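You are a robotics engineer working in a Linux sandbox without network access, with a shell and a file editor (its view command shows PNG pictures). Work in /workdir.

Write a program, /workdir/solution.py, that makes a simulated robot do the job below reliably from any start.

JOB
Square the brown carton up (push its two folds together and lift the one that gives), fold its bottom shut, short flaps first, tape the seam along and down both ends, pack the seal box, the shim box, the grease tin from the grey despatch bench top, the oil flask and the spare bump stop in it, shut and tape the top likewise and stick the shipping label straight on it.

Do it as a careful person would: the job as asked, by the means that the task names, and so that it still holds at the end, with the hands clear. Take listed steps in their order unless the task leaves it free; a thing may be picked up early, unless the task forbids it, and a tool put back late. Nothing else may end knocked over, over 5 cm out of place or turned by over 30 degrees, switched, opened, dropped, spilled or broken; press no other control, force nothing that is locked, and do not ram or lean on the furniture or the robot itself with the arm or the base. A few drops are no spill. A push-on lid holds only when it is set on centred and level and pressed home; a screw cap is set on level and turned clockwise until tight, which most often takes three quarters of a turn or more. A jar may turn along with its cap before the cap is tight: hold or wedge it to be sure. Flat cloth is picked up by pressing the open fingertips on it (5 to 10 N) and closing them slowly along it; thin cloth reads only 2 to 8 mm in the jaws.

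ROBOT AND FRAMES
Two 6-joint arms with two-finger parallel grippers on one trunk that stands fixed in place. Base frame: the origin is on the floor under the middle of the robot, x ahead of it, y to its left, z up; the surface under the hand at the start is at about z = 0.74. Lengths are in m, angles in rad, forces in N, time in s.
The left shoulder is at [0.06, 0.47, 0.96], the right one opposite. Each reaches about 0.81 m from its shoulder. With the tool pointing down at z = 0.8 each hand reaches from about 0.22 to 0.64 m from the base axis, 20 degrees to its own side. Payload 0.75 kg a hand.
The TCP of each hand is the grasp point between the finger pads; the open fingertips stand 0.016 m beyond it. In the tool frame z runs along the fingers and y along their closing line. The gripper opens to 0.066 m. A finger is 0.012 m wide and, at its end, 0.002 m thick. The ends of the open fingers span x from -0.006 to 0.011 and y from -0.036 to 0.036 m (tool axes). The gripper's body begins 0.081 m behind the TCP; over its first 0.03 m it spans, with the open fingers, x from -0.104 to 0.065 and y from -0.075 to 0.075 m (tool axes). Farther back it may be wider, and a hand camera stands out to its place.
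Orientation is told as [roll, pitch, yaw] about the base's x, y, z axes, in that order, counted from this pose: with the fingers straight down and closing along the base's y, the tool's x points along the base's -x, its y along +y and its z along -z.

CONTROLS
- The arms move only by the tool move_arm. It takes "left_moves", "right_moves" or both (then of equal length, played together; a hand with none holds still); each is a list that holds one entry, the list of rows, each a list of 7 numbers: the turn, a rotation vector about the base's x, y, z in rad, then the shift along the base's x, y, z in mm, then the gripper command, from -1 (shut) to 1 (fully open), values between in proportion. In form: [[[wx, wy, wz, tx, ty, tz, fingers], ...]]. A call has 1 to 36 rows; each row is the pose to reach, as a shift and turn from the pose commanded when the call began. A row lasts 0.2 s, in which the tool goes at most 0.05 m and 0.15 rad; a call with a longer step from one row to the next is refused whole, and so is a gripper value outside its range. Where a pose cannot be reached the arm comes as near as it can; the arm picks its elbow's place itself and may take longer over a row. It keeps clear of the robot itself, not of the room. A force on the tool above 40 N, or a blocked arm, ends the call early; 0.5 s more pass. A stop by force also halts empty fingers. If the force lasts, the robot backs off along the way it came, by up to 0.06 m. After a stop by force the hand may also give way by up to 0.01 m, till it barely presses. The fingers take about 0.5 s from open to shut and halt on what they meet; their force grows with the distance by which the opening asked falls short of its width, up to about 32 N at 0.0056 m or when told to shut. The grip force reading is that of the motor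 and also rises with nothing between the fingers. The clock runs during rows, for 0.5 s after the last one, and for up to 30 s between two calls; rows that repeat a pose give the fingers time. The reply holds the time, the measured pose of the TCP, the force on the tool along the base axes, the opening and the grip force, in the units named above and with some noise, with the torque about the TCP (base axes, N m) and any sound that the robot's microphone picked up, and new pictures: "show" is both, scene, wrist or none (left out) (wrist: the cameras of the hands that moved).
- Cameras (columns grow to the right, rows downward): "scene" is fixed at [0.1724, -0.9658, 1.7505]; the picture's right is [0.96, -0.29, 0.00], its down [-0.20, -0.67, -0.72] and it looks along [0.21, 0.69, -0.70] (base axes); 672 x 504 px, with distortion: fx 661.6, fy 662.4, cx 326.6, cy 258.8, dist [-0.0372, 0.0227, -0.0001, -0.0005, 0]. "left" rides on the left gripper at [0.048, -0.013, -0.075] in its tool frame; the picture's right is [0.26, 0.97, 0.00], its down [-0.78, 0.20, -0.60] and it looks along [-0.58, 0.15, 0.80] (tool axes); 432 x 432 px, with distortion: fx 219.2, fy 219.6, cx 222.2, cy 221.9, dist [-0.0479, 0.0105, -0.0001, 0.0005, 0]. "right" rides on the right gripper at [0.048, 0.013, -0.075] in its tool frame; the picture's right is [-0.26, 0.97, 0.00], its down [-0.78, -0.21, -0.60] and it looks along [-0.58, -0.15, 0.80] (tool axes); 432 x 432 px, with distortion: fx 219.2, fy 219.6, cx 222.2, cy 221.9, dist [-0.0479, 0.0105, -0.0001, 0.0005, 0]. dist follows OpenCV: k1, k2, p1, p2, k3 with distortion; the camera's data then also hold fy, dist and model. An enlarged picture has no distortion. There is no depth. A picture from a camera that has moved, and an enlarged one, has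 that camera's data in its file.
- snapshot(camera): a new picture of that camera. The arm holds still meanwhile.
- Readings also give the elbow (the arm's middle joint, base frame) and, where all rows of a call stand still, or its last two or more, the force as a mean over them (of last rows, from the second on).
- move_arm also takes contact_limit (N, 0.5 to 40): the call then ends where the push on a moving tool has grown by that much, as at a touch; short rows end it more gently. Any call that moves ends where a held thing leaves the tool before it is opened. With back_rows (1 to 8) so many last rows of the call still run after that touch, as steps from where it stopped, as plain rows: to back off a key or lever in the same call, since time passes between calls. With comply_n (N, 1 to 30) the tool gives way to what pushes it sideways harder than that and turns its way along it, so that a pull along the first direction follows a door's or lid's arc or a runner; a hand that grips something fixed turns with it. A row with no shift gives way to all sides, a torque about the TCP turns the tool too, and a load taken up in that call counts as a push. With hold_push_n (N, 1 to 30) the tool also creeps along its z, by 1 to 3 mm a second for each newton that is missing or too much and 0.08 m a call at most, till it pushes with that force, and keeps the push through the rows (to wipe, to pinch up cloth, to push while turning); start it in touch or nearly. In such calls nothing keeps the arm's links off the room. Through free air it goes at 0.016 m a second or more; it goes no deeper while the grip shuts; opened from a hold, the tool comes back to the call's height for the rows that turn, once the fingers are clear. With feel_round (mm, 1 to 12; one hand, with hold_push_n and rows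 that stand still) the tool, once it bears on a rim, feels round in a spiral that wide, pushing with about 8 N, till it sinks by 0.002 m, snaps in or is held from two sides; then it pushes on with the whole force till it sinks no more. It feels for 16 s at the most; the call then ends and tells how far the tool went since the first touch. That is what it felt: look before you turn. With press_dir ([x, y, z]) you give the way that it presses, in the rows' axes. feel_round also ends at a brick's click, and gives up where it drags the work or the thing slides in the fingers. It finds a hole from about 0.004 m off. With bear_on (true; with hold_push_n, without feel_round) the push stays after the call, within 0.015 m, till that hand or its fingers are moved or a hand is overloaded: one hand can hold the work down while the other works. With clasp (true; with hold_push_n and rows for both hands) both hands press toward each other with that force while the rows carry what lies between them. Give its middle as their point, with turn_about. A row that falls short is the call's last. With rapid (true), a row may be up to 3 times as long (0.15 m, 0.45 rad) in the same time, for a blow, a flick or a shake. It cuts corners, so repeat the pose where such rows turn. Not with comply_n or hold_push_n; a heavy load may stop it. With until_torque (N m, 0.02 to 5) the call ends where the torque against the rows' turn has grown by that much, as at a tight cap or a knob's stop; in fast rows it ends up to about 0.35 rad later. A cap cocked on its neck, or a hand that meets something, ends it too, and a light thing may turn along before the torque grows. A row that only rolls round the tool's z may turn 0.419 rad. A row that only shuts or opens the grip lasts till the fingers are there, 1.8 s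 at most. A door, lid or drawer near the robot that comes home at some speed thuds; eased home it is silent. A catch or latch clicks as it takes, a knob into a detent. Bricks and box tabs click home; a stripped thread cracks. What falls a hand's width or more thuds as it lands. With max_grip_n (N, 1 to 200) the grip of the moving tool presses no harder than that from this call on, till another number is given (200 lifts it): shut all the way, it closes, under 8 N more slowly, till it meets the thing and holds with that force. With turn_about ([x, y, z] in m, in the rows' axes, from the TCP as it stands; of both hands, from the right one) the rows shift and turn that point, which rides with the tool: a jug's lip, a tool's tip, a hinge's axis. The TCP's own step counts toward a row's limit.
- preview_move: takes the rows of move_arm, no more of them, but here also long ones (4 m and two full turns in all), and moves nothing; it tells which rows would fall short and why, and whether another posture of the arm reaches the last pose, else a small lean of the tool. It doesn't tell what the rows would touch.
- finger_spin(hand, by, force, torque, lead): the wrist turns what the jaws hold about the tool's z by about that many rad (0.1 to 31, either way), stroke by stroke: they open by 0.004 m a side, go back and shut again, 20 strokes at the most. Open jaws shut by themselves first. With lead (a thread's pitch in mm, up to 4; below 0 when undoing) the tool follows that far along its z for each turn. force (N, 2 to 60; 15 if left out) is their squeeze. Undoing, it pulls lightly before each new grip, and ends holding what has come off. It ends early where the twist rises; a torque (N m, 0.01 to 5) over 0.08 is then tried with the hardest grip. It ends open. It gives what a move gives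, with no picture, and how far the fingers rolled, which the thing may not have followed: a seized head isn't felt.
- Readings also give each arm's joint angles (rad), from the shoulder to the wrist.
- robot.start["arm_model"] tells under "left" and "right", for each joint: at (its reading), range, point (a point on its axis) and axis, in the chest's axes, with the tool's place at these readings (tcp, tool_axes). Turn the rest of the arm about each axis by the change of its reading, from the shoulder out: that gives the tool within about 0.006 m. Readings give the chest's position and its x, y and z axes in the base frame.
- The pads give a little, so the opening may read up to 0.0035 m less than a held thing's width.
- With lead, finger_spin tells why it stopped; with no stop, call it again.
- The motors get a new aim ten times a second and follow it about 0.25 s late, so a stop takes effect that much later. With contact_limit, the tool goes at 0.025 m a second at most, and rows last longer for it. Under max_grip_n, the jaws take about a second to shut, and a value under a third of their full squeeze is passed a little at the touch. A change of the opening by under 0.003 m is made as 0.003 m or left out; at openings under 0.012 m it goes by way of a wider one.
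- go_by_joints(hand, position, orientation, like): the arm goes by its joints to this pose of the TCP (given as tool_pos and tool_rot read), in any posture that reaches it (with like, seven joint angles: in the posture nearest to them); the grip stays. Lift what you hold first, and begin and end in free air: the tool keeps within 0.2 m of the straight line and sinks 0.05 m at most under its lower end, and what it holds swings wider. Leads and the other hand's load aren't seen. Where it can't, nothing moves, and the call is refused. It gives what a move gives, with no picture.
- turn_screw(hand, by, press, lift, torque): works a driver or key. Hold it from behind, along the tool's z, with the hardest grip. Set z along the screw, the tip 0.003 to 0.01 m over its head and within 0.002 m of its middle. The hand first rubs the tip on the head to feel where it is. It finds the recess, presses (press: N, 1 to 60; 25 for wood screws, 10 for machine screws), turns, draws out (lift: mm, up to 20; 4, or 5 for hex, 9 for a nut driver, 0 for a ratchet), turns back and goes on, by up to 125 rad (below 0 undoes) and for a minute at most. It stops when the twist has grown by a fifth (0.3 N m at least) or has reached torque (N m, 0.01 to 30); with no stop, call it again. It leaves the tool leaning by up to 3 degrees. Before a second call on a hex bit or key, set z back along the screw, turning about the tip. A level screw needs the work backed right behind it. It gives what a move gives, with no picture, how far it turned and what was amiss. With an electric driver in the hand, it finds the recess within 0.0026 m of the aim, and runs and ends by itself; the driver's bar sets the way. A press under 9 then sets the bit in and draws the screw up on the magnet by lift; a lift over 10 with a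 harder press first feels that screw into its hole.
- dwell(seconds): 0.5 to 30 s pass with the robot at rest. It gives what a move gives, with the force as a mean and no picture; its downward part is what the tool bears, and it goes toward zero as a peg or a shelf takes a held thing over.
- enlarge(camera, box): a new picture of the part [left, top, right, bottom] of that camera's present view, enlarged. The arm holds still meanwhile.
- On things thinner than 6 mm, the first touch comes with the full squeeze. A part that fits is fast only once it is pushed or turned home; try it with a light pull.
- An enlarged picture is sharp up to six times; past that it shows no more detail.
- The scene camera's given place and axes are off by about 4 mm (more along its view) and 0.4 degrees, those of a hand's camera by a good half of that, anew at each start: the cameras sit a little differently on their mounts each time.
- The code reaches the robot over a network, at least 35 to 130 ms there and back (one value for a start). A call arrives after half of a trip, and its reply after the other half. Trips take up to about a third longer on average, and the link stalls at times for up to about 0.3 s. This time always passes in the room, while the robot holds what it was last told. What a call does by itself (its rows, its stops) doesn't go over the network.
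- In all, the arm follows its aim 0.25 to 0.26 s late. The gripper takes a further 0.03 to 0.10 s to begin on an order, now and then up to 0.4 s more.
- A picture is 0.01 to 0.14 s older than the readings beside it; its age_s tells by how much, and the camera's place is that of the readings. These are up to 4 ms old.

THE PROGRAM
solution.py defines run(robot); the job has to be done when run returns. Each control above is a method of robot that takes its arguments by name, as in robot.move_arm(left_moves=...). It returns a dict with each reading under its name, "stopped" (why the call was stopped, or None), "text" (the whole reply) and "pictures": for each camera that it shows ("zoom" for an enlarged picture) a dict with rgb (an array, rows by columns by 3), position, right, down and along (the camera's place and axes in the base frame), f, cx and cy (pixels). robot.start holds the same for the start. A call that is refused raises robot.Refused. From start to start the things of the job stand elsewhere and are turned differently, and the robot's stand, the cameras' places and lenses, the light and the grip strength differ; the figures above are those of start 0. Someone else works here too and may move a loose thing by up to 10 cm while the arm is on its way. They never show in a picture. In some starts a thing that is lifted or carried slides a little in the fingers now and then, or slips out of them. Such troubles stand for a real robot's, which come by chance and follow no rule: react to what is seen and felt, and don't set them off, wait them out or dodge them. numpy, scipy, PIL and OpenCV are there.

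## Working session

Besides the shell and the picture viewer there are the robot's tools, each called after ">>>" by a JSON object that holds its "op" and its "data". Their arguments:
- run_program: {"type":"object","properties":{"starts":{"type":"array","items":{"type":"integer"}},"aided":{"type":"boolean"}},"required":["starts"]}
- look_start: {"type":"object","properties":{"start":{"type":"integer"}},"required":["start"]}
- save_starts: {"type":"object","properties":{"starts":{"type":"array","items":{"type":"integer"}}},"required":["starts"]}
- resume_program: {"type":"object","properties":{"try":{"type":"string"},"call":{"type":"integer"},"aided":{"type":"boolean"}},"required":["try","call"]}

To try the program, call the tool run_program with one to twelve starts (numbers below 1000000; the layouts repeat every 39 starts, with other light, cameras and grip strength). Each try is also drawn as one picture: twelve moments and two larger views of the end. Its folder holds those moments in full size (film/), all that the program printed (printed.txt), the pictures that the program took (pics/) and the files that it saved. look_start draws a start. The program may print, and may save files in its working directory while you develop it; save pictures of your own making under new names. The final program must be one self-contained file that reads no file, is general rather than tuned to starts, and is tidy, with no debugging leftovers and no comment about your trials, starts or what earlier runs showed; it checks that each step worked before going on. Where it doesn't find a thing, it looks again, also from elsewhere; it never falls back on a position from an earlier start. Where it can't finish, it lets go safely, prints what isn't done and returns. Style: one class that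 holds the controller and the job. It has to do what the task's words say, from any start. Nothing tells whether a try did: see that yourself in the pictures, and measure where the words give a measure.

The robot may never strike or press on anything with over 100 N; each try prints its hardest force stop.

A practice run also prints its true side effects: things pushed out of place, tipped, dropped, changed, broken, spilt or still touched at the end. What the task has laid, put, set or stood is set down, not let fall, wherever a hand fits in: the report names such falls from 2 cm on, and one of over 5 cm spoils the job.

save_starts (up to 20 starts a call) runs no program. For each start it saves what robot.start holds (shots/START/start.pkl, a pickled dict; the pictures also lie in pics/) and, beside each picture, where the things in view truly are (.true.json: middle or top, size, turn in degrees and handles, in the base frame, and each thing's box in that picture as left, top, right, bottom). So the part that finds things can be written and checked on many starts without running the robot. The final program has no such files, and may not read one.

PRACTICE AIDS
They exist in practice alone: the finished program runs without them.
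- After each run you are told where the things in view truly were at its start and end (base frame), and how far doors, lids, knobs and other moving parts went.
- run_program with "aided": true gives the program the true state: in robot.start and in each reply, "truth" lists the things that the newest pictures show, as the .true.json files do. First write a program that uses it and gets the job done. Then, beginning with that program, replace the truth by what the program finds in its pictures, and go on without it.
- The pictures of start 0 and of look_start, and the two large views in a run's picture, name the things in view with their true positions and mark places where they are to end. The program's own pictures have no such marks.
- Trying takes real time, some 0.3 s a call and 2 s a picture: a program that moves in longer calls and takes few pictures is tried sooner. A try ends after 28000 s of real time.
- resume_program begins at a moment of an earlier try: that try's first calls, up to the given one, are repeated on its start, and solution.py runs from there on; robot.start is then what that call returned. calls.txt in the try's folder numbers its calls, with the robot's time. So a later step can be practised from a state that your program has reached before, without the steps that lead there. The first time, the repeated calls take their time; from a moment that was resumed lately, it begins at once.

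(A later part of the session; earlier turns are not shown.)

```bash
cd /workdir; ls; ls src dev; wc -l src/*; cat src/a_geom.py
```

```text
dev
mk.sh
pics
res.sh
runs
shots
solution.py
src
start0
tmp
tools_montage.py
dev:
base.py
body.py
cal.pkl
cart.py
dry.py
dryq.py
e1.py
e10.py
e11.py
e12.py
e2.py
e3.py
e4.py
e5.py
e6.py
e7.py
e8.py
e9.py
f1.py
f10.py
f11.py
f12.py
f13.py
f14.py
f15.py
f2.py
f3.py
f4.py
f5.py
f6.py
f7.py
f8.py
f9.py
g.py
h1.py
h2.py
lab.py
m.py
mot.py
off.py
plot.py

src:
a_geom.py
a_poses.py
b_vision.py
c_motion.py
d_look.py
e_bench.py
  334 src/a_geom.py
  121 src/a_poses.py
  196 src/b_vision.py
  174 src/c_motion.py
  188 src/d_look.py
  242 src/e_bench.py
 1255 total
from itertools import islice, product

import cv2
import numpy as np
from scipy.ndimage import map_coordinates
from scipy.spatial.transform import Rotation

X, Y, Z = np.eye(3)
DEG = np.pi / 180
CUBE = np.array(list(np.ndindex(2, 2, 2))) * 2.0 - 1
TABLE = 0.74
SIDE = {"left": 1, "right": -1}
CAMERAS = ("left", "right", "scene")
OTHER = {"left": "right", "right": "left"}
RAMP = 0.006 * np.arange(15)
JOINT_LOW = np.array([-3.05, -1.815, 0.035, -3.05, 0.2, -3.05])
JOINT_HIGH = np.array([3.05, 1.22, 3.106, 3.05, 2.199, 3.05])
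STIFFNESS = np.array([50, 250, 260, 75, 250, 8.6])
TOOL_DOWN = np.diag([-1.0, 1.0, -1.0])
FINGERTIP = np.array([0.0025, 0.0, 0.016])
FINGER_BALLS = [(0.001, 0.011, 0.005), (0.004, -0.004, 0.01), (0.007, -0.024, 0.016), (0.011, -0.048, 0.022)]

# Carton: inner length and width, card thickness, and for the long and the short sides the
# crease's distance from the walls' middle and the flap's length.
LENGTH, WIDTH, CARD = 0.24, 0.17, 0.0035
CREASE, FLAP, SLOT = (0.051, 0.047), (0.085, 0.086), 0.004
ON_FLAPS, ON_END = CREASE[0] + FLAP[0], CREASE[0] + CARD
OPEN, SHUT = np.zeros(4), np.full(4, np.pi / 2)
LABEL_Y = 0.038

# Each item's place in the carton, and the hand's lean and tilt (degrees) that let it in between the flaps.
SLOTS = {"seal box": (-0.035, -0.04, 0, -24), "shim box": (-0.083, 0.013, -24, 8), "grease tin": (0.08, 0.012, 38, 8),
         "oil flask": (0.0, 0.04, 9, 24), "spare bump stop": (0.034, -0.04, 21, -26)}

# The tape gun in its own frame (x along the handle, z along the roll's axle): its roller, and balls that cover it.
ROLLER = np.array([0.1415, -0.05, 0.029])
GUN_BALLS = np.array([[0.036, 0.01, 0.029, 0.056], [*ROLLER, 0.028], [0.1, -0.03, 0.029, 0.03], [-0.14, -0.0165, 0.029, 0.02]])

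# Ranges of hue and saturation, and the least brightness against the bench.
COLOURS = {"card": ((24, 42), (0.2, 0.52), 0.15), "tape": ((20, 35.5), (0.53, 0.84), 0.3),
           "orange": ((13, 28), (0.5, 2), 0.3), "red": ((-14, 11), (0.22, 2), 0.4), "green": ((120, 165), (0.17, 2), 0.25),
           "blue": ((208, 236), (0.2, 2), 0.6), "grey": ((-99, 399), (-1, 0.14), 0.66)}

# Patterns of things seen from above. A part is a colour map, a weight, a shape and the holes in that shape;
# a shape is a disc (x, y, radius) or a rectangle (x, y, half length, half width).
BLANK = [("card", 1, (0, 0, 0.205, 0.136)), ("card", -0.7, (0, 0, 0.245, 0.176), (0, 0, 0.205, 0.136))]
BOARD = [("light", 4, (0.006, 0, 0.006, 0.21)), ("light", -3, (-0.006, 0, 0.006, 0.21)), ("grey", 2, (-0.006, 0, 0.006, 0.21)),
         ("light", 1, (0.04, 0, 0.04, 0.21))]


def striped_box(colour, length, width):
    box, stripe = (0, 0, length, width), (0, 0.74 * width, length, 0.26 * width)
    white, around = (0, -0.26 * width, length, 0.74 * width), (0, -0.26 * width - 0.004, length + 0.006, 0.74 * width + 0.002)
    return [(colour, 1, stripe), (colour, -1, (0, 0.74 * width, length + 0.008, 0.26 * width + 0.008), stripe),
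            ("light", 0.7, white), ("light", -0.7, around, box), (colour, -1, around)]


# Things on the bench: half length, half width, height and pattern.
THINGS = {
    "seal box": (0.0375, 0.025, 0.032, striped_box("blue", 0.0375, 0.025)),
    "shim box": (0.0275, 0.02, 0.022, striped_box("red", 0.0275, 0.02)),
    "grease tin": (0.0255, 0.0255, 0.026, [("green", 1.4, (0, 0, 0.0255), (0, 0, 0.019)), ("green", -0.6, (0, 0, 0.011)),
                                           ("green", -0.7, (0, 0, 0.031), (0, 0, 0.0255))]),
    "oil flask": (0.047, 0.022, 0.03, [("blue", 1, (-0.011, 0, 0.036, 0.022), (-0.011, 0, 0.029, 0.015)),
                                       ("blue", -0.5, (-0.011, 0, 0.028, 0.014)), ("dark", 0.3, (0.04, 0, 0.006, 0.009)),
                                       ("blue", -0.5, (-0.011, 0, 0.042, 0.028), (-0.011, 0, 0.036, 0.022))]),
    "spare bump stop": (0.022, 0.022, 0.04, [("orange", 1, (0, 0, 0.019), (0, 0, 0.007)), ("orange", -0.6, (0, 0, 0.03), (0, 0, 0.022)),
                                             ("light", -0.1, (0, 0, 0.006)), ("light", 0.1, (0, 0, 0.018), (0, 0, 0.007)),
                                             ("dark", 0.3, (0, 0, 0.006)), ("dark", -0.3, (0, 0, 0.018), (0, 0, 0.007))]),
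    "label": (0.057, 0.038, 0.075, [("light", 1.3, (0, 0, 0.057, 0.038), (0, 0, 0.05, 0.031)),
                                    ("light", -1.3, (0, 0, 0.064, 0.045), (0, 0, 0.057, 0.038)),
                                    ("dark", 0.4, (0.025, 0, 0.056, 0.058), (0, 0, 0.06, 0.04))]),
    "tape gun": (0.1535, 0.0625, 0.05, [("red", 0.5, (0.036, 0.01, 0.037)), ("red", -0.4, (0.036, 0.01, 0.05), (0.036, 0.01, 0.038)),
                                        ("red", 0.7, (-0.089, -0.0165, 0.064, 0.0105)),
                                        ("red", -0.7, (-0.093, -0.0165, 0.068, 0.018), (-0.089, -0.0165, 0.064, 0.0105))]),
}


class Trouble(Exception):
    """A step of the job cannot be finished."""


# ---------------------------------------------------------------- geometry


def rot(vector):
    return cv2.Rodrigues(np.asarray(vector, float))[0]


def rotvec(matrix):
    return Rotation.from_matrix(matrix[:3, :3]).as_rotvec()


def unit(vector):
    return np.asarray(vector, float) / np.linalg.norm(vector)


def wrap(angle, period=2 * np.pi):
    return (angle + period / 2) % period - period / 2


def heading(angle):
    return np.array([np.cos(angle), np.sin(angle), 0.0])


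def bearing(vector):
    return np.arctan2(vector[1], vector[0])


def pose(position=(0, 0, 0), axes=np.eye(3)):
    result = np.eye(4)
    result[:3, :3], result[:3, 3] = axes, position
    return result


def inverse(frame):
    return pose(-frame[:3, :3].T @ frame[:3, 3], frame[:3, :3].T)


def apply(frame, points):
    return np.asarray(points, float) @ frame[:3, :3].T + frame[:3, 3]


def shifted(frame, step):
    return pose(step) @ frame


def turned(frame, vector, about):
    return pose(about - rot(vector) @ about, rot(vector)) @ frame


def nudged(frame, change):
    """The frame shifted by change[:3] and turned in its place by change[3:]."""
    return pose(frame[:3, 3] + change[:3], rot(change[3:]) @ frame[:3, :3])


def difference(start, end):
    return np.r_[end[:3, 3] - start[:3, 3], rotvec(end[:3, :3] @ start[:3, :3].T)]


def blend(start, end, share):
    return nudged(start, difference(start, end) * share)


def axes(z, x):
    """Axes with z as given and x as near as can be to the given one."""
    z = unit(z)
    x = unit(x - z * np.dot(x, z))
    return np.c_[x, np.cross(z, x), z]


def tip_pose(point, z, x):
    """Tool pose with the middle between the fingertips at point."""
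    return pose(point, axes(z, x)) @ pose(-FINGERTIP)


def slope(towards, angle):
    """Direction that runs along towards and dips by angle."""
    return np.cos(angle) * unit(towards) - np.sin(angle) * Z


# ---------------------------------------------------------------- arms


def shoulder(hand):
    return np.array([0.06, 0.47 * SIDE[hand], 0.96])


def chain(hand, joints):
    """Tool pose, elbow and wrist for the six joint angles."""
    turn = -SIDE[hand] * Z
    upper = rot(turn * joints[0]) @ rot(Y * joints[1])
    fore = upper @ rot(Y * joints[2])
    tool = fore @ rot(turn * joints[3]) @ rot(Y * joints[4]) @ rot(turn * joints[5])
    elbow = shoulder(hand) + upper @ [0.06, 0, 0.3]
    wrist = elbow + 0.3 * fore[:, 2]
    return pose(wrist + 0.2 * tool[:, 2], tool), elbow, wrist


def forward(hand, joints):
    return chain(hand, joints)[0]


def lag(hand, joints, way):
    """How far the soft joints trail their command, by weight and by friction, when turning that way."""

    def height(angles):
        tool, elbow, wrist = chain(hand, angles)
        return 0.3 * elbow[2] + 0.3 * wrist[2] + 0.4 * tool[2, 3]

    weight = np.array([height(joints + step) - height(joints) for step in 1e-4 * np.eye(6)]) / 1e-4
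    friction = np.abs(weight) * [0, 0.029, 0.022, 0.02, 0, 0] + [0.0022, 0.0028, 0.003, 0.002, 0.004, 0.002]
    return weight * [0, 0.052, 0.037, 0.1, 0.04, 0] + way * friction


def joints_for(hand, frame, near=np.zeros(6)):
    """Joint angles for a tool pose that follow on from near, and their margin (below 0: out of reach).

    The wrist is always bent the same way, so that it never has to pass through straight.
    """
    sign = -SIDE[hand]
    wrist = frame[:3, 3] - 0.2 * frame[:3, 2] - shoulder(hand)
    upper, crook, reach = np.hypot(0.06, 0.3), np.arctan2(0.06, 0.3), np.linalg.norm(wrist)
    bend = np.arccos(np.clip((reach**2 - upper**2 - 0.09) / (0.6 * upper), -1, 1))
    lean = np.arctan2(np.hypot(*wrist[:2]), wrist[2]) - np.arctan2(0.3 * np.sin(bend), upper + 0.3 * np.cos(bend))
    rest = (rot(Z * bearing(wrist)) @ rot(Y * (lean + bend))).T @ frame[:3, :3]
    joints = np.array([sign * bearing(wrist), lean - crook, bend + crook, sign * bearing(rest[:, 2]),
                       np.arccos(np.clip(rest[2, 2], -1, 1)), sign * bearing(rest[2] * [-1, 1, 0])])
    joints[[3, 5]] = near[[3, 5]] + wrap(joints[[3, 5]] - near[[3, 5]])
    return joints, min((joints - JOINT_LOW).min(), (JOINT_HIGH - joints).min(), 10 * (0.603 - reach))


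def pressed(hand, frame, force, point=FINGERTIP):
    """The pose to aim at so that the soft arm, held up at frame, pushes with this force at a point of the tool."""
    joints = joints_for(hand, frame)[0]
    levers = [apply(forward(hand, joints + step), point) - apply(frame, point) for step in 1e-4 * np.eye(6)]
    return forward(hand, joints + np.array(levers) @ force / 1e-4 / STIFFNESS)


def leaned(hand, frame, reach=0.59):
    """The pose, leaned about its TCP towards the shoulder as far as the arm's length asks."""
    for _ in range(45):
        if np.linalg.norm(apply(frame, -0.2 * Z) - shoulder(hand)) <= reach:
            break
        frame = nudged(frame, np.r_[0, 0, 0, 2 * DEG * unit(np.cross(shoulder(hand) - frame[:3, 3], frame[:3, 2]))])
    return frame


def room(hand, frames):
    """The arm's least margin on a way through these poses."""
    joints, least = joints_for(hand, frames[0])
    for start, end in zip(frames, frames[1:]):
        for share in (0.25, 0.5, 0.75, 1):
            joints, margin = joints_for(hand, blend(start, end, share), joints)
            least = min(least, margin)
    return least


def arm_balls(hand, joints, opening=0.066, load=()):
    """Middles and radii of balls that cover the fingers, what they hold, the hand and the forearm."""
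    tool, elbow, wrist = chain(hand, joints)
    balls = [*load, [0.052, 0, -0.08, 0.022], [-0.095, 0, -0.113, 0.028], [-0.055, 0, -0.113, 0.028],
             [-0.012, 0, -0.115, 0.034], [0, 0, -0.17, 0.034], [0, 0, -0.21, 0.042]]
    for y in (-1, 1):
        balls += [[0.0025, y * (opening / 2 + out), z, radius] for out, z, radius in FINGER_BALLS]
        balls += [[0, y * 0.062, -0.082, 0.02], [0, y * 0.025, -0.082, 0.02]]
    balls = np.array(balls)
    return np.r_[apply(tool, balls[:, :3]), np.linspace(wrist, elbow, 7)[1:]], np.r_[balls[:, 3], [0.045] * 6]


def block_gap(block, points):
    """Distances of points from a block (its frame and half sizes), below 0 inside it."""
    beyond = np.abs(apply(inverse(block[0]), points)) - block[1]
    return np.linalg.norm(np.maximum(beyond, 0), axis=-1) + np.minimum(beyond.max(axis=-1), 0)


def board(foot, half_width):
    """The block behind the face of the leaflet's board, which leans back from its foot."""
    return foot @ pose(axes=rot(Y * 36 * DEG)) @ pose([0.15, 0, 0.165]), [0.15, half_width, 0.165]


# ---------------------------------------------------------------- carton


def carton_panels(frame, corner=np.pi / 2, flaps=np.zeros(8)):
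    """Middles, axes and half sizes of the four walls, the four upper and the four lower flaps.

    The frame lies in the middle of the walls, x along the long ones and z along the creases between
    them. Each group runs -y, +x, +y, -x. Corner is the angle between the walls, 0 when flat.
    """
    across = np.array([np.cos(corner), np.sin(corner), 0.0])
    middles, turns, halves = np.zeros((12, 3)), np.zeros((12, 3, 3)), np.zeros((12, 3))
    for i in range(4):
        sign, short = (1 if i < 2 else -1), i % 2
        along, size = (sign * across, WIDTH) if short else (sign * X, LENGTH)
        foot = sign * X * LENGTH / 2 if short else -sign * across * WIDTH / 2
        out = np.array([along[1], -along[0], 0.0])
        middles[i], turns[i], halves[i] = foot + out * CARD / 2, [along, Z, out], [size / 2, CREASE[short], CARD / 2]
        for k, up in ((4 + i, Z), (8 + i, -Z)):
            cos, sin = np.cos(flaps[k - 4]), np.sin(flaps[k - 4])
            run, face = cos * up - sin * out, cos * out + sin * up
            middles[k] = foot + up * CREASE[short] + run * FLAP[short] / 2 + face * CARD / 2
            turns[k], halves[k] = [along, run, face], [size / 2 - SLOT, FLAP[short] / 2, CARD / 2]
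    return apply(frame, middles), turns @ frame[:3, :3].T, halves


def lying(fold, corner):
    """The carton's frame when it lies on a long wall whose left fold is at this frame on the bench."""
    return fold @ pose([(LENGTH + WIDTH * np.cos(corner)) / 2, 0, CARD + WIDTH / 2 * np.sin(corner)], np.c_[X, Z, -Y])


def standing(x, y, turn, height):
    return pose([x, y, TABLE + height], rot(Z * turn))


def corners(boxes):
    middles, turns, halves = boxes
    return middles[:, None] + (CUBE * halves[:, None]) @ turns


def grounded(frame, corner, flaps):
    """The carton's frame, raised or lowered until the carton rests on the bench."""
    return shifted(frame, (TABLE - corners(carton_panels(frame, corner, flaps))[..., 2].min()) * Z)


def carton_block(frame, corner, flaps):
    points = corners(carton_panels(np.eye(4), corner, flaps)).reshape(-1, 3)
    return frame @ pose((points.max(axis=0) + points.min(axis=0)) / 2), np.ptp(points, axis=0) / 2


def carton_points(frame, corner=np.pi / 2, flaps=np.zeros(8)):
    """Points spread over all the carton's panels."""
    middles, turns, halves = carton_panels(frame, corner, flaps)
    spots = np.array([[x, y, 0] for x in np.linspace(-1, 1, 7) for y in (-1, 0, 1)])
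    return (middles[:, None] + (spots * halves[:, None]) @ turns).reshape(-1, 3)


def thing_block(name, place):
    """The block that a thing takes up; the label's block is that of its feeder."""
    length, width, height, _ = THINGS[name]
    if name == "label":
        return place @ pose([0.0135, 0, height / 2]), np.array([0.072, 0.062, height / 2])
    return place @ pose(height / 2 * Z), np.array([length, width, height / 2])


def thing_balls(name):
    """Balls that cover a thing, in its own frame."""
    length, width, height, _ = THINGS[name]
    return GUN_BALLS if name == "tape gun" else [[x * (length - width), 0, height / 2, 1.3 * width] for x in (-1, 1)]


def slid(frame, change):
    """The frame shifted over the bench by change[:2] and turned about the upright by change[2]."""
    return nudged(frame, np.r_[change[:2], 0, 0, 0, change[2]])
```

```bash
cd /workdir; cat src/a_poses.py; cat src/c_motion.py
```

```text
# ---------------------------------------------------------------- poses of the hands at work


def at_left_fold(fold, x, z, dip):
    """The left fingertips on the bench as a stop for the flat carton's left fold."""
    return fold @ tip_pose([x - 0.006 * np.sin(dip), 0, z + 0.006 * np.cos(dip)], slope(X, dip), X)


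def at_right_fold(fold, corner, push, lift=0.0):
    """The right fingertips against the right fold, which has risen with the walls."""
    spot = [LENGTH + WIDTH * np.cos(corner) - push + 0.0044, 0, WIDTH * np.sin(corner) + lift + 0.0041]
    return fold @ tip_pose(spot, slope(-X, 47 * DEG), -Z)


def hooked(fold, corner, push=0.0, lift=0.0):
    """The right hand with one finger on either side of the risen fold."""
    dip = 68 * DEG
    spot = np.array([LENGTH + WIDTH * np.cos(corner) - 0.066 / np.sin(dip) - push, 0, 2 * CARD + WIDTH * np.sin(corner) + lift])
    return fold @ tip_pose(spot + 0.033 * np.array([np.sin(dip), 0, -np.cos(dip)]), slope(-X, dip), -Y)


def at_end_wall(hand, carton, spot, tilt, gap=0.0):
    """Open fingertips on the hand's own end wall, in line with a spot inside the carton."""
    reach = LENGTH / 2 + CARD + gap + 0.006 * abs(np.sin(tilt))
    return carton @ tip_pose(spot - SIDE[hand] * reach * X, slope(SIDE[hand] * X, tilt), -Z)


def standing_up(tube):
    """The way of the lying carton onto its far flaps: the spot to hold it by, and its frames with the hands' tilts."""
    way = [(tube, 0.0)]
    for angle in np.linspace(0, np.pi / 2, 7):
        frame = tube @ pose(axes=rot(-X * angle))
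        frame[2, 3] = TABLE + (WIDTH / 2 + CARD) * np.cos(angle) + ON_FLAPS * np.sin(angle)
        way.append((shifted(frame, 0.02 * Z), 0.0))
    return np.array([0, 0.028, 0.02]), way + [(frame, 0.0)]


def shifting(start, end, lift=0.015):
    """The way of the standing carton to another place."""
    frames = [start, *[shifted(blend(start, end, share), lift * Z) for share in np.linspace(0, 1, 5)], end]
    return 0.025 * Z, [(frame, 56 * DEG) for frame in frames]


def turning_over(start, end):
    """The way of the carton from its open flaps onto its shut end, rolling in the air above its new place."""
    middle = pose([*end[:2, 3], 0.96], end[:3, :3])
    way = [(start, 56), (shifted(start, 0.02 * Z), 56), (blend(shifted(start, 0.02 * Z), middle, 0.5), 48)]
    for roll, tilt in zip(range(0, 181, 20), (38, 30, 20, 10, 0, -10, -18, -25, -30, -34)):
        way.append((middle @ pose(axes=rot(-X * roll * DEG)), tilt))
    way += [(shifted(end, rise * Z) @ pose(axes=rot(X * np.pi)), -34) for rise in (0.015, 0)]
    return -0.025 * Z, [(frame, tilt * DEG) for frame, tilt in way]


def on_flap(side, angle, radius, lean, press=0.0):
    """A spot on the outer face of an upper flap (0 to 3), and a tool's z and x there."""
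    out, short = heading((side - 1) * np.pi / 2), side % 2
    z, x = -np.sin(lean) * out - np.cos(lean) * Z, np.sin(lean) * Z - np.cos(lean) * out
    run, face = np.cos(angle) * Z - np.sin(angle) * out, np.cos(angle) * out + np.sin(angle) * Z
    crease = out * (LENGTH if short else WIDTH) / 2 + Z * CREASE[short]
    return crease + radius * run + face * (CARD + 0.006 * abs(x @ face) - press), z, x


def on_short_flap(hand, carton, degrees, press=0.0):
    radius = np.interp(degrees, [100, 150], [0.06, 0.068])
    return carton @ tip_pose(*on_flap(2 + SIDE[hand], degrees * DEG, radius, 18 * DEG, press))


def on_long_flap(hand, carton, degrees, press=0.0):
    """The shut right hand on its long flap; the open left hand on its own, and at last astride the seam."""
    angle = degrees * DEG
    if hand == "right":
        spot, z, _ = on_flap(0, angle, 0.056, 12 * DEG, press + 0.004 * np.cos(angle))
        return carton @ tip_pose(spot + 0.015 * X, rot(Y * 25 * DEG) @ z, -X)
    roll = rot(-X * np.interp(degrees, [0, 55, 90], [5, 25, 0]) * DEG)
    spot = on_flap(2, angle, 0.054, 0, press)[0] - 0.006 * np.cos(angle) * np.array([0, np.cos(angle), np.sin(angle)])
    return carton @ pose(spot - 0.015 * X - 0.033 * roll[:, 1], roll @ axes(slope(X, 42 * DEG), -Z)) @ pose(-FINGERTIP)


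def beside_seam(carton, press):
    """The left hand on the shut carton, clear of the tape gun's track."""
    return carton @ tip_pose([-0.03, 0.064, ON_END + 0.003 - press], slope(-Y, 55 * DEG), -Y)


def gun_frame(carton, x, z, dip):
    """The tape gun in the seam's plane with its roller at x, z of the carton, pointing along the seam and dipping."""
    return carton @ pose([x, 0, z], axes(-Y, slope(X, dip * DEG))) @ pose(-ROLLER)


def gun_grasp(lean, x=-0.042, z=0.025):
    """The tool across the handle, in the tape gun's frame."""
    return pose([x, -0.0165, z], axes(slope(X, (90 - lean) * DEG), X))


def hand_axes(lean, tilt):
    """A tool that points down, leans back about its closing line and tilts sideways (degrees)."""
    return rot(X * tilt * DEG) @ axes(slope(X, (90 - lean) * DEG), -X)


def in_slot(carton, name, held=None):
    """The tool pose that sets an item, held at that frame of the tool, down at its place in the carton."""
    x, y, lean, tilt = SLOTS[name]
    turn, half = hand_axes(lean, tilt), np.array(THINGS[name][:3]) * [1, 1, 0.5]
    held = pose(FINGERTIP, hand_axes(lean, 0).T) @ pose(-half[2] * Z) if held is None else held
    points = apply(held, CUBE * half + half[2] * Z) @ turn.T
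    return carton @ pose([x - points[:, 0].mean(), y - turn[1] @ FINGERTIP, 0.003 - CREASE[1] - points[:, 2].min()], turn)


def at_label(label, back=0.0, up=0.0):
    """The left hand with a finger under and one over the edge of the label that overhangs its feeder."""
    return label @ tip_pose([-0.045 - back, 0, 0.075 + up], slope(X, 20 * DEG), Y)


def laying_label(carton, x, z):
    return carton @ tip_pose([x, LABEL_Y, ON_END + z], slope(X, 25 * DEG), Y)


def dabbing(carton, x, y, z):
    """The shut right hand over a spot of the label."""
    return carton @ tip_pose([x, LABEL_Y + y, ON_END + z], slope([-0.3, 1, 0], 65 * DEG), X)


class Packer:
    """Moves the two arms, looks through the cameras and does the job."""

    def __init__(self, robot):
        self.robot = robot
        self.state = dict(robot.start)
        self.errors = {camera: np.zeros(18) for camera in CAMERAS}
        self.way = {hand: np.zeros(6) for hand in SIDE}
        self.grip = {hand: 1.0 for hand in SIDE}
        self.goal = {hand: self.tool(hand) for hand in SIDE}
        self.aim, self.command, self.places, self.held = {}, {}, {}, {}
        self.blocks = {"bench": (pose([0.7, 0, 0.37]), [0.48, 2, 0.37]), "stand": (pose([-0.2, 0, 0.415]), [0.383, 0.61, 0.415]),
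                       "board": board(pose([0.53, -0.15, TABLE]), 0.45), "unseen": (pose([0.45, -0.2, TABLE]), [0.3, 0.7, 0.085])}
        self.blocks.update({hand + " shoulder": (pose(shoulder(hand) - 0.04 * Z), [0.055, 0.055, 0.09]) for hand in SIDE})
        self.rest_free(SIDE)
        self.mount = {hand: inverse(self.reading(hand)) @ camera_pose(robot.start["pictures"][hand]) for hand in SIDE}
        self.grey = {camera: np.float32([140, 145, 155]) for camera in CAMERAS}

    # ------------------------------------------------------------ readings

    def call(self, name, **arguments):
        reply = getattr(self.robot, name)(**arguments)
        self.state.update(reply)
        return reply

    def reading(self, hand):
        turn = Rotation.from_euler("xyz", self.state[hand + "_tool_rot"]).as_matrix()
        return pose(self.state[hand + "_tool_pos"], turn @ TOOL_DOWN)

    def joints(self, hand):
        return joints_for(hand, self.reading(hand))[0]

    def tool(self, hand):
        """Where the tool truly is."""
        return true_pose(hand, self.errors[hand], self.joints(hand))

    def solve(self, hand, frame, near):
        """Joint readings at which the tool is truly at frame."""
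        errors = self.errors[hand]
        joints, margin = joints_for(hand, inverse(arm_foot(hand, errors)) @ frame, near)
        if margin < -0.1:
            raise Trouble(f"the {hand} arm cannot reach {frame[:3, 3].round(2)}")
        return joints - errors[:6]

    # ------------------------------------------------------------ moving

    def rest_free(self, hands):
        """These hands touch nothing, so their readings tell where their commands lie."""
        for hand in hands:
            self.aim[hand] = self.joints(hand)
            self.command[hand] = forward(hand, self.aim[hand] + lag(hand, self.aim[hand], self.way[hand]))

    def play(self, rows, grip, **options):
        """Sends the arms through rows of joint angles."""
        self.grip.update(grip or {})
        for first in range(0, len(next(iter(rows.values()))), 36):
            moves = {}
            for hand in rows:
                start, steps = self.command[hand], []
                for joints in rows[hand][first:first + 36]:
                    self.way[hand] = np.clip(self.way[hand] + (joints - self.aim[hand]) / 0.002, -1, 1)
                    step = difference(self.command[hand], forward(hand, joints + lag(hand, joints, self.way[hand])))
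                    step /= max(1, np.linalg.norm(step[:3]) / 0.049, np.linalg.norm(step[3:]) / 0.148)
                    self.aim[hand], self.command[hand] = joints, nudged(self.command[hand], step)
                    step = difference(start, self.command[hand])
                    steps.append(np.r_[step[3:], 1000 * step[:3], self.grip[hand]].tolist())
                moves[hand + "_moves"] = [steps]
            reply = self.call("move_arm", **moves, **options)
            if reply["stopped"]:
                for hand in SIDE:
                    self.aim[hand], self.command[hand] = self.joints(hand), self.reading(hand)
                    self.goal[hand] = self.tool(hand)
                raise Trouble(f"a move was stopped ({reply['stopped']})")
            self.rest_free([hand for hand in rows if f"{hand} hand out of reach" in reply["text"]])

    def move(self, speed=0.15, spin=0.6, grip=None, rest=1, free=(), options=None, **paths):
        """Takes each named hand along straight lines through its pose or poses, both in step.

        The hands in free touch nothing at the end.
        """
        paths = {hand: list(np.reshape(path, (-1, 4, 4))) for hand, path in paths.items()}
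        legs = max([1] + [len(path) for path in paths.values()])
        for hand in grip or {}:
            paths.setdefault(hand, [self.goal[hand]] * legs)
        times, routes, rows = np.full(legs, 1e-3), {}, {}
        for hand, path in paths.items():
            routes[hand] = [true_pose(hand, self.errors[hand], self.aim[hand])] + path
            steps = np.array([difference(a, b) for a, b in zip(routes[hand], path)])
            times = np.max([times, np.linalg.norm(steps[:, :3], axis=1) / speed,
                            np.linalg.norm(steps[:, 3:], axis=1) / spin], axis=0)
        clock = np.linspace(0, times.sum(), int(times.sum() / 0.2) + 2)[1:]
        marks = np.r_[np.interp(clock, np.r_[0, np.cumsum(times)], np.arange(legs + 1)), [legs] * rest]
        for hand, route in routes.items():
            joints, rows[hand] = self.aim[hand], []
            for mark in marks:
                leg = min(int(mark), legs - 1)
                joints = self.solve(hand, blend(route[leg], route[leg + 1], mark - leg), joints)
                rows[hand].append(joints)
        self.goal.update({hand: path[-1] for hand, path in paths.items()})
        self.play(rows, grip, **(options or {}))
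        self.rest_free(free)

    def swing(self, grip=None, **targets):
        """Takes each named hand through free air by its joints to its pose."""
        ends, count = {}, 1
        self.goal.update(targets)
        for hand, frame in targets.items():
            start, end = self.aim[hand], self.solve(hand, frame, np.zeros(6))
            way = [forward(hand, joints) for joints in np.linspace(start, end, 11)]
            steps = np.array([difference(a, b) for a, b in zip(way, way[1:])])
            count = max(count, 10 * np.linalg.norm(steps[:, :3], axis=1).max() / 0.045,
                        10 * np.linalg.norm(steps[:, 3:], axis=1).max() / 0.14, np.abs(end - start).max() / 0.2)
            ends[hand] = start, end
        rows = {hand: [*np.linspace(start, end, int(count) + 2)[1:], end] for hand, (start, end) in ends.items()}
        self.play(rows, grip)
        self.rest_free(targets)

    def balls(self, hand, joints):
        """Middles and radii of balls that cover an arm and what it holds."""
        load = []
        if hand in self.held:
            name, frame = self.held[hand]
            load = [[*apply(frame, ball[:3]), ball[3]] for ball in thing_balls(name)]
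        middles, radii = arm_balls(hand, joints + self.errors[hand][:6], 0.033 * (self.grip[hand] + 1), load)
        return apply(arm_foot(hand, self.errors[hand]), middles), radii

    def clearance(self, hand, joints):
        """The gap between an arm at these joint angles and the other arm or anything known on the bench."""
        middles, radii = self.balls(hand, joints)
        others, sizes = self.balls(OTHER[hand], self.aim[OTHER[hand]])
        gaps = np.linalg.norm(middles[:, None] - others, axis=2).T - sizes[:, None]
        return (np.vstack([gaps] + [block_gap(block, middles) for block in self.blocks.values()]) - radii).min()

    def travel(self, grip=None, margin=0.025, **targets):
        """Takes each named hand straight up, over whatever lies between, and straight down to its pose."""
        starts, ends = {}, {}
        for hand, target in targets.items():
            best = None
            for up, down in sorted(np.ndindex(6, 6), key=sum):
                start = leaned(hand, shifted(self.goal[hand], 0.05 * up * Z)) if up else self.goal[hand]
                end = leaned(hand, shifted(target, 0.05 * down * Z)) if down else target
                if min(room(hand, [self.goal[hand], start]) if up else 0, room(hand, [end, target])) < -0.05:
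                    continue
                way = np.linspace(self.solve(hand, start, self.aim[hand]), self.solve(hand, end, np.zeros(6)), 15)
                gaps = np.array([self.clearance(hand, joints) for joints in way])
                short = (np.minimum(margin, np.minimum(gaps[0] + RAMP, gaps[-1] + RAMP[::-1])) - gaps).max()
                if best is None or short < best[0]:
                    best = short, start, end
                if short <= 0:
                    break
            if best is None or best[0] > margin:
                raise Trouble(f"the {hand} hand has no free way to {target[:3, 3].round(2)}")
            _, starts[hand], ends[hand] = best
        if any(starts[hand] is not self.goal[hand] for hand in targets):
            self.move(free=targets, speed=0.2, rest=0, **starts)
        self.swing(grip, **ends)
        if any(ends[hand] is not targets[hand] for hand in targets):
            self.move(free=targets, **targets)

    def settle(self, *hands):
        """Brings hands that touch nothing exactly to their goals."""
        for _ in range(2):
            off = [hand for hand in hands if np.linalg.norm((self.tool(hand) - self.goal[hand])[:3, 3]) > 0.002]
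            if off:
                self.move(free=off, **{hand: self.goal[hand] for hand in off})

    def back_off(self, hand, distance):
        return self.goal[hand] @ pose(-distance * Z)

    def raised(self, hand, height):
        return leaned(hand, shifted(self.goal[hand], height * Z))

    def opening(self, hand):
        return self.state[hand + "_opening"]
```

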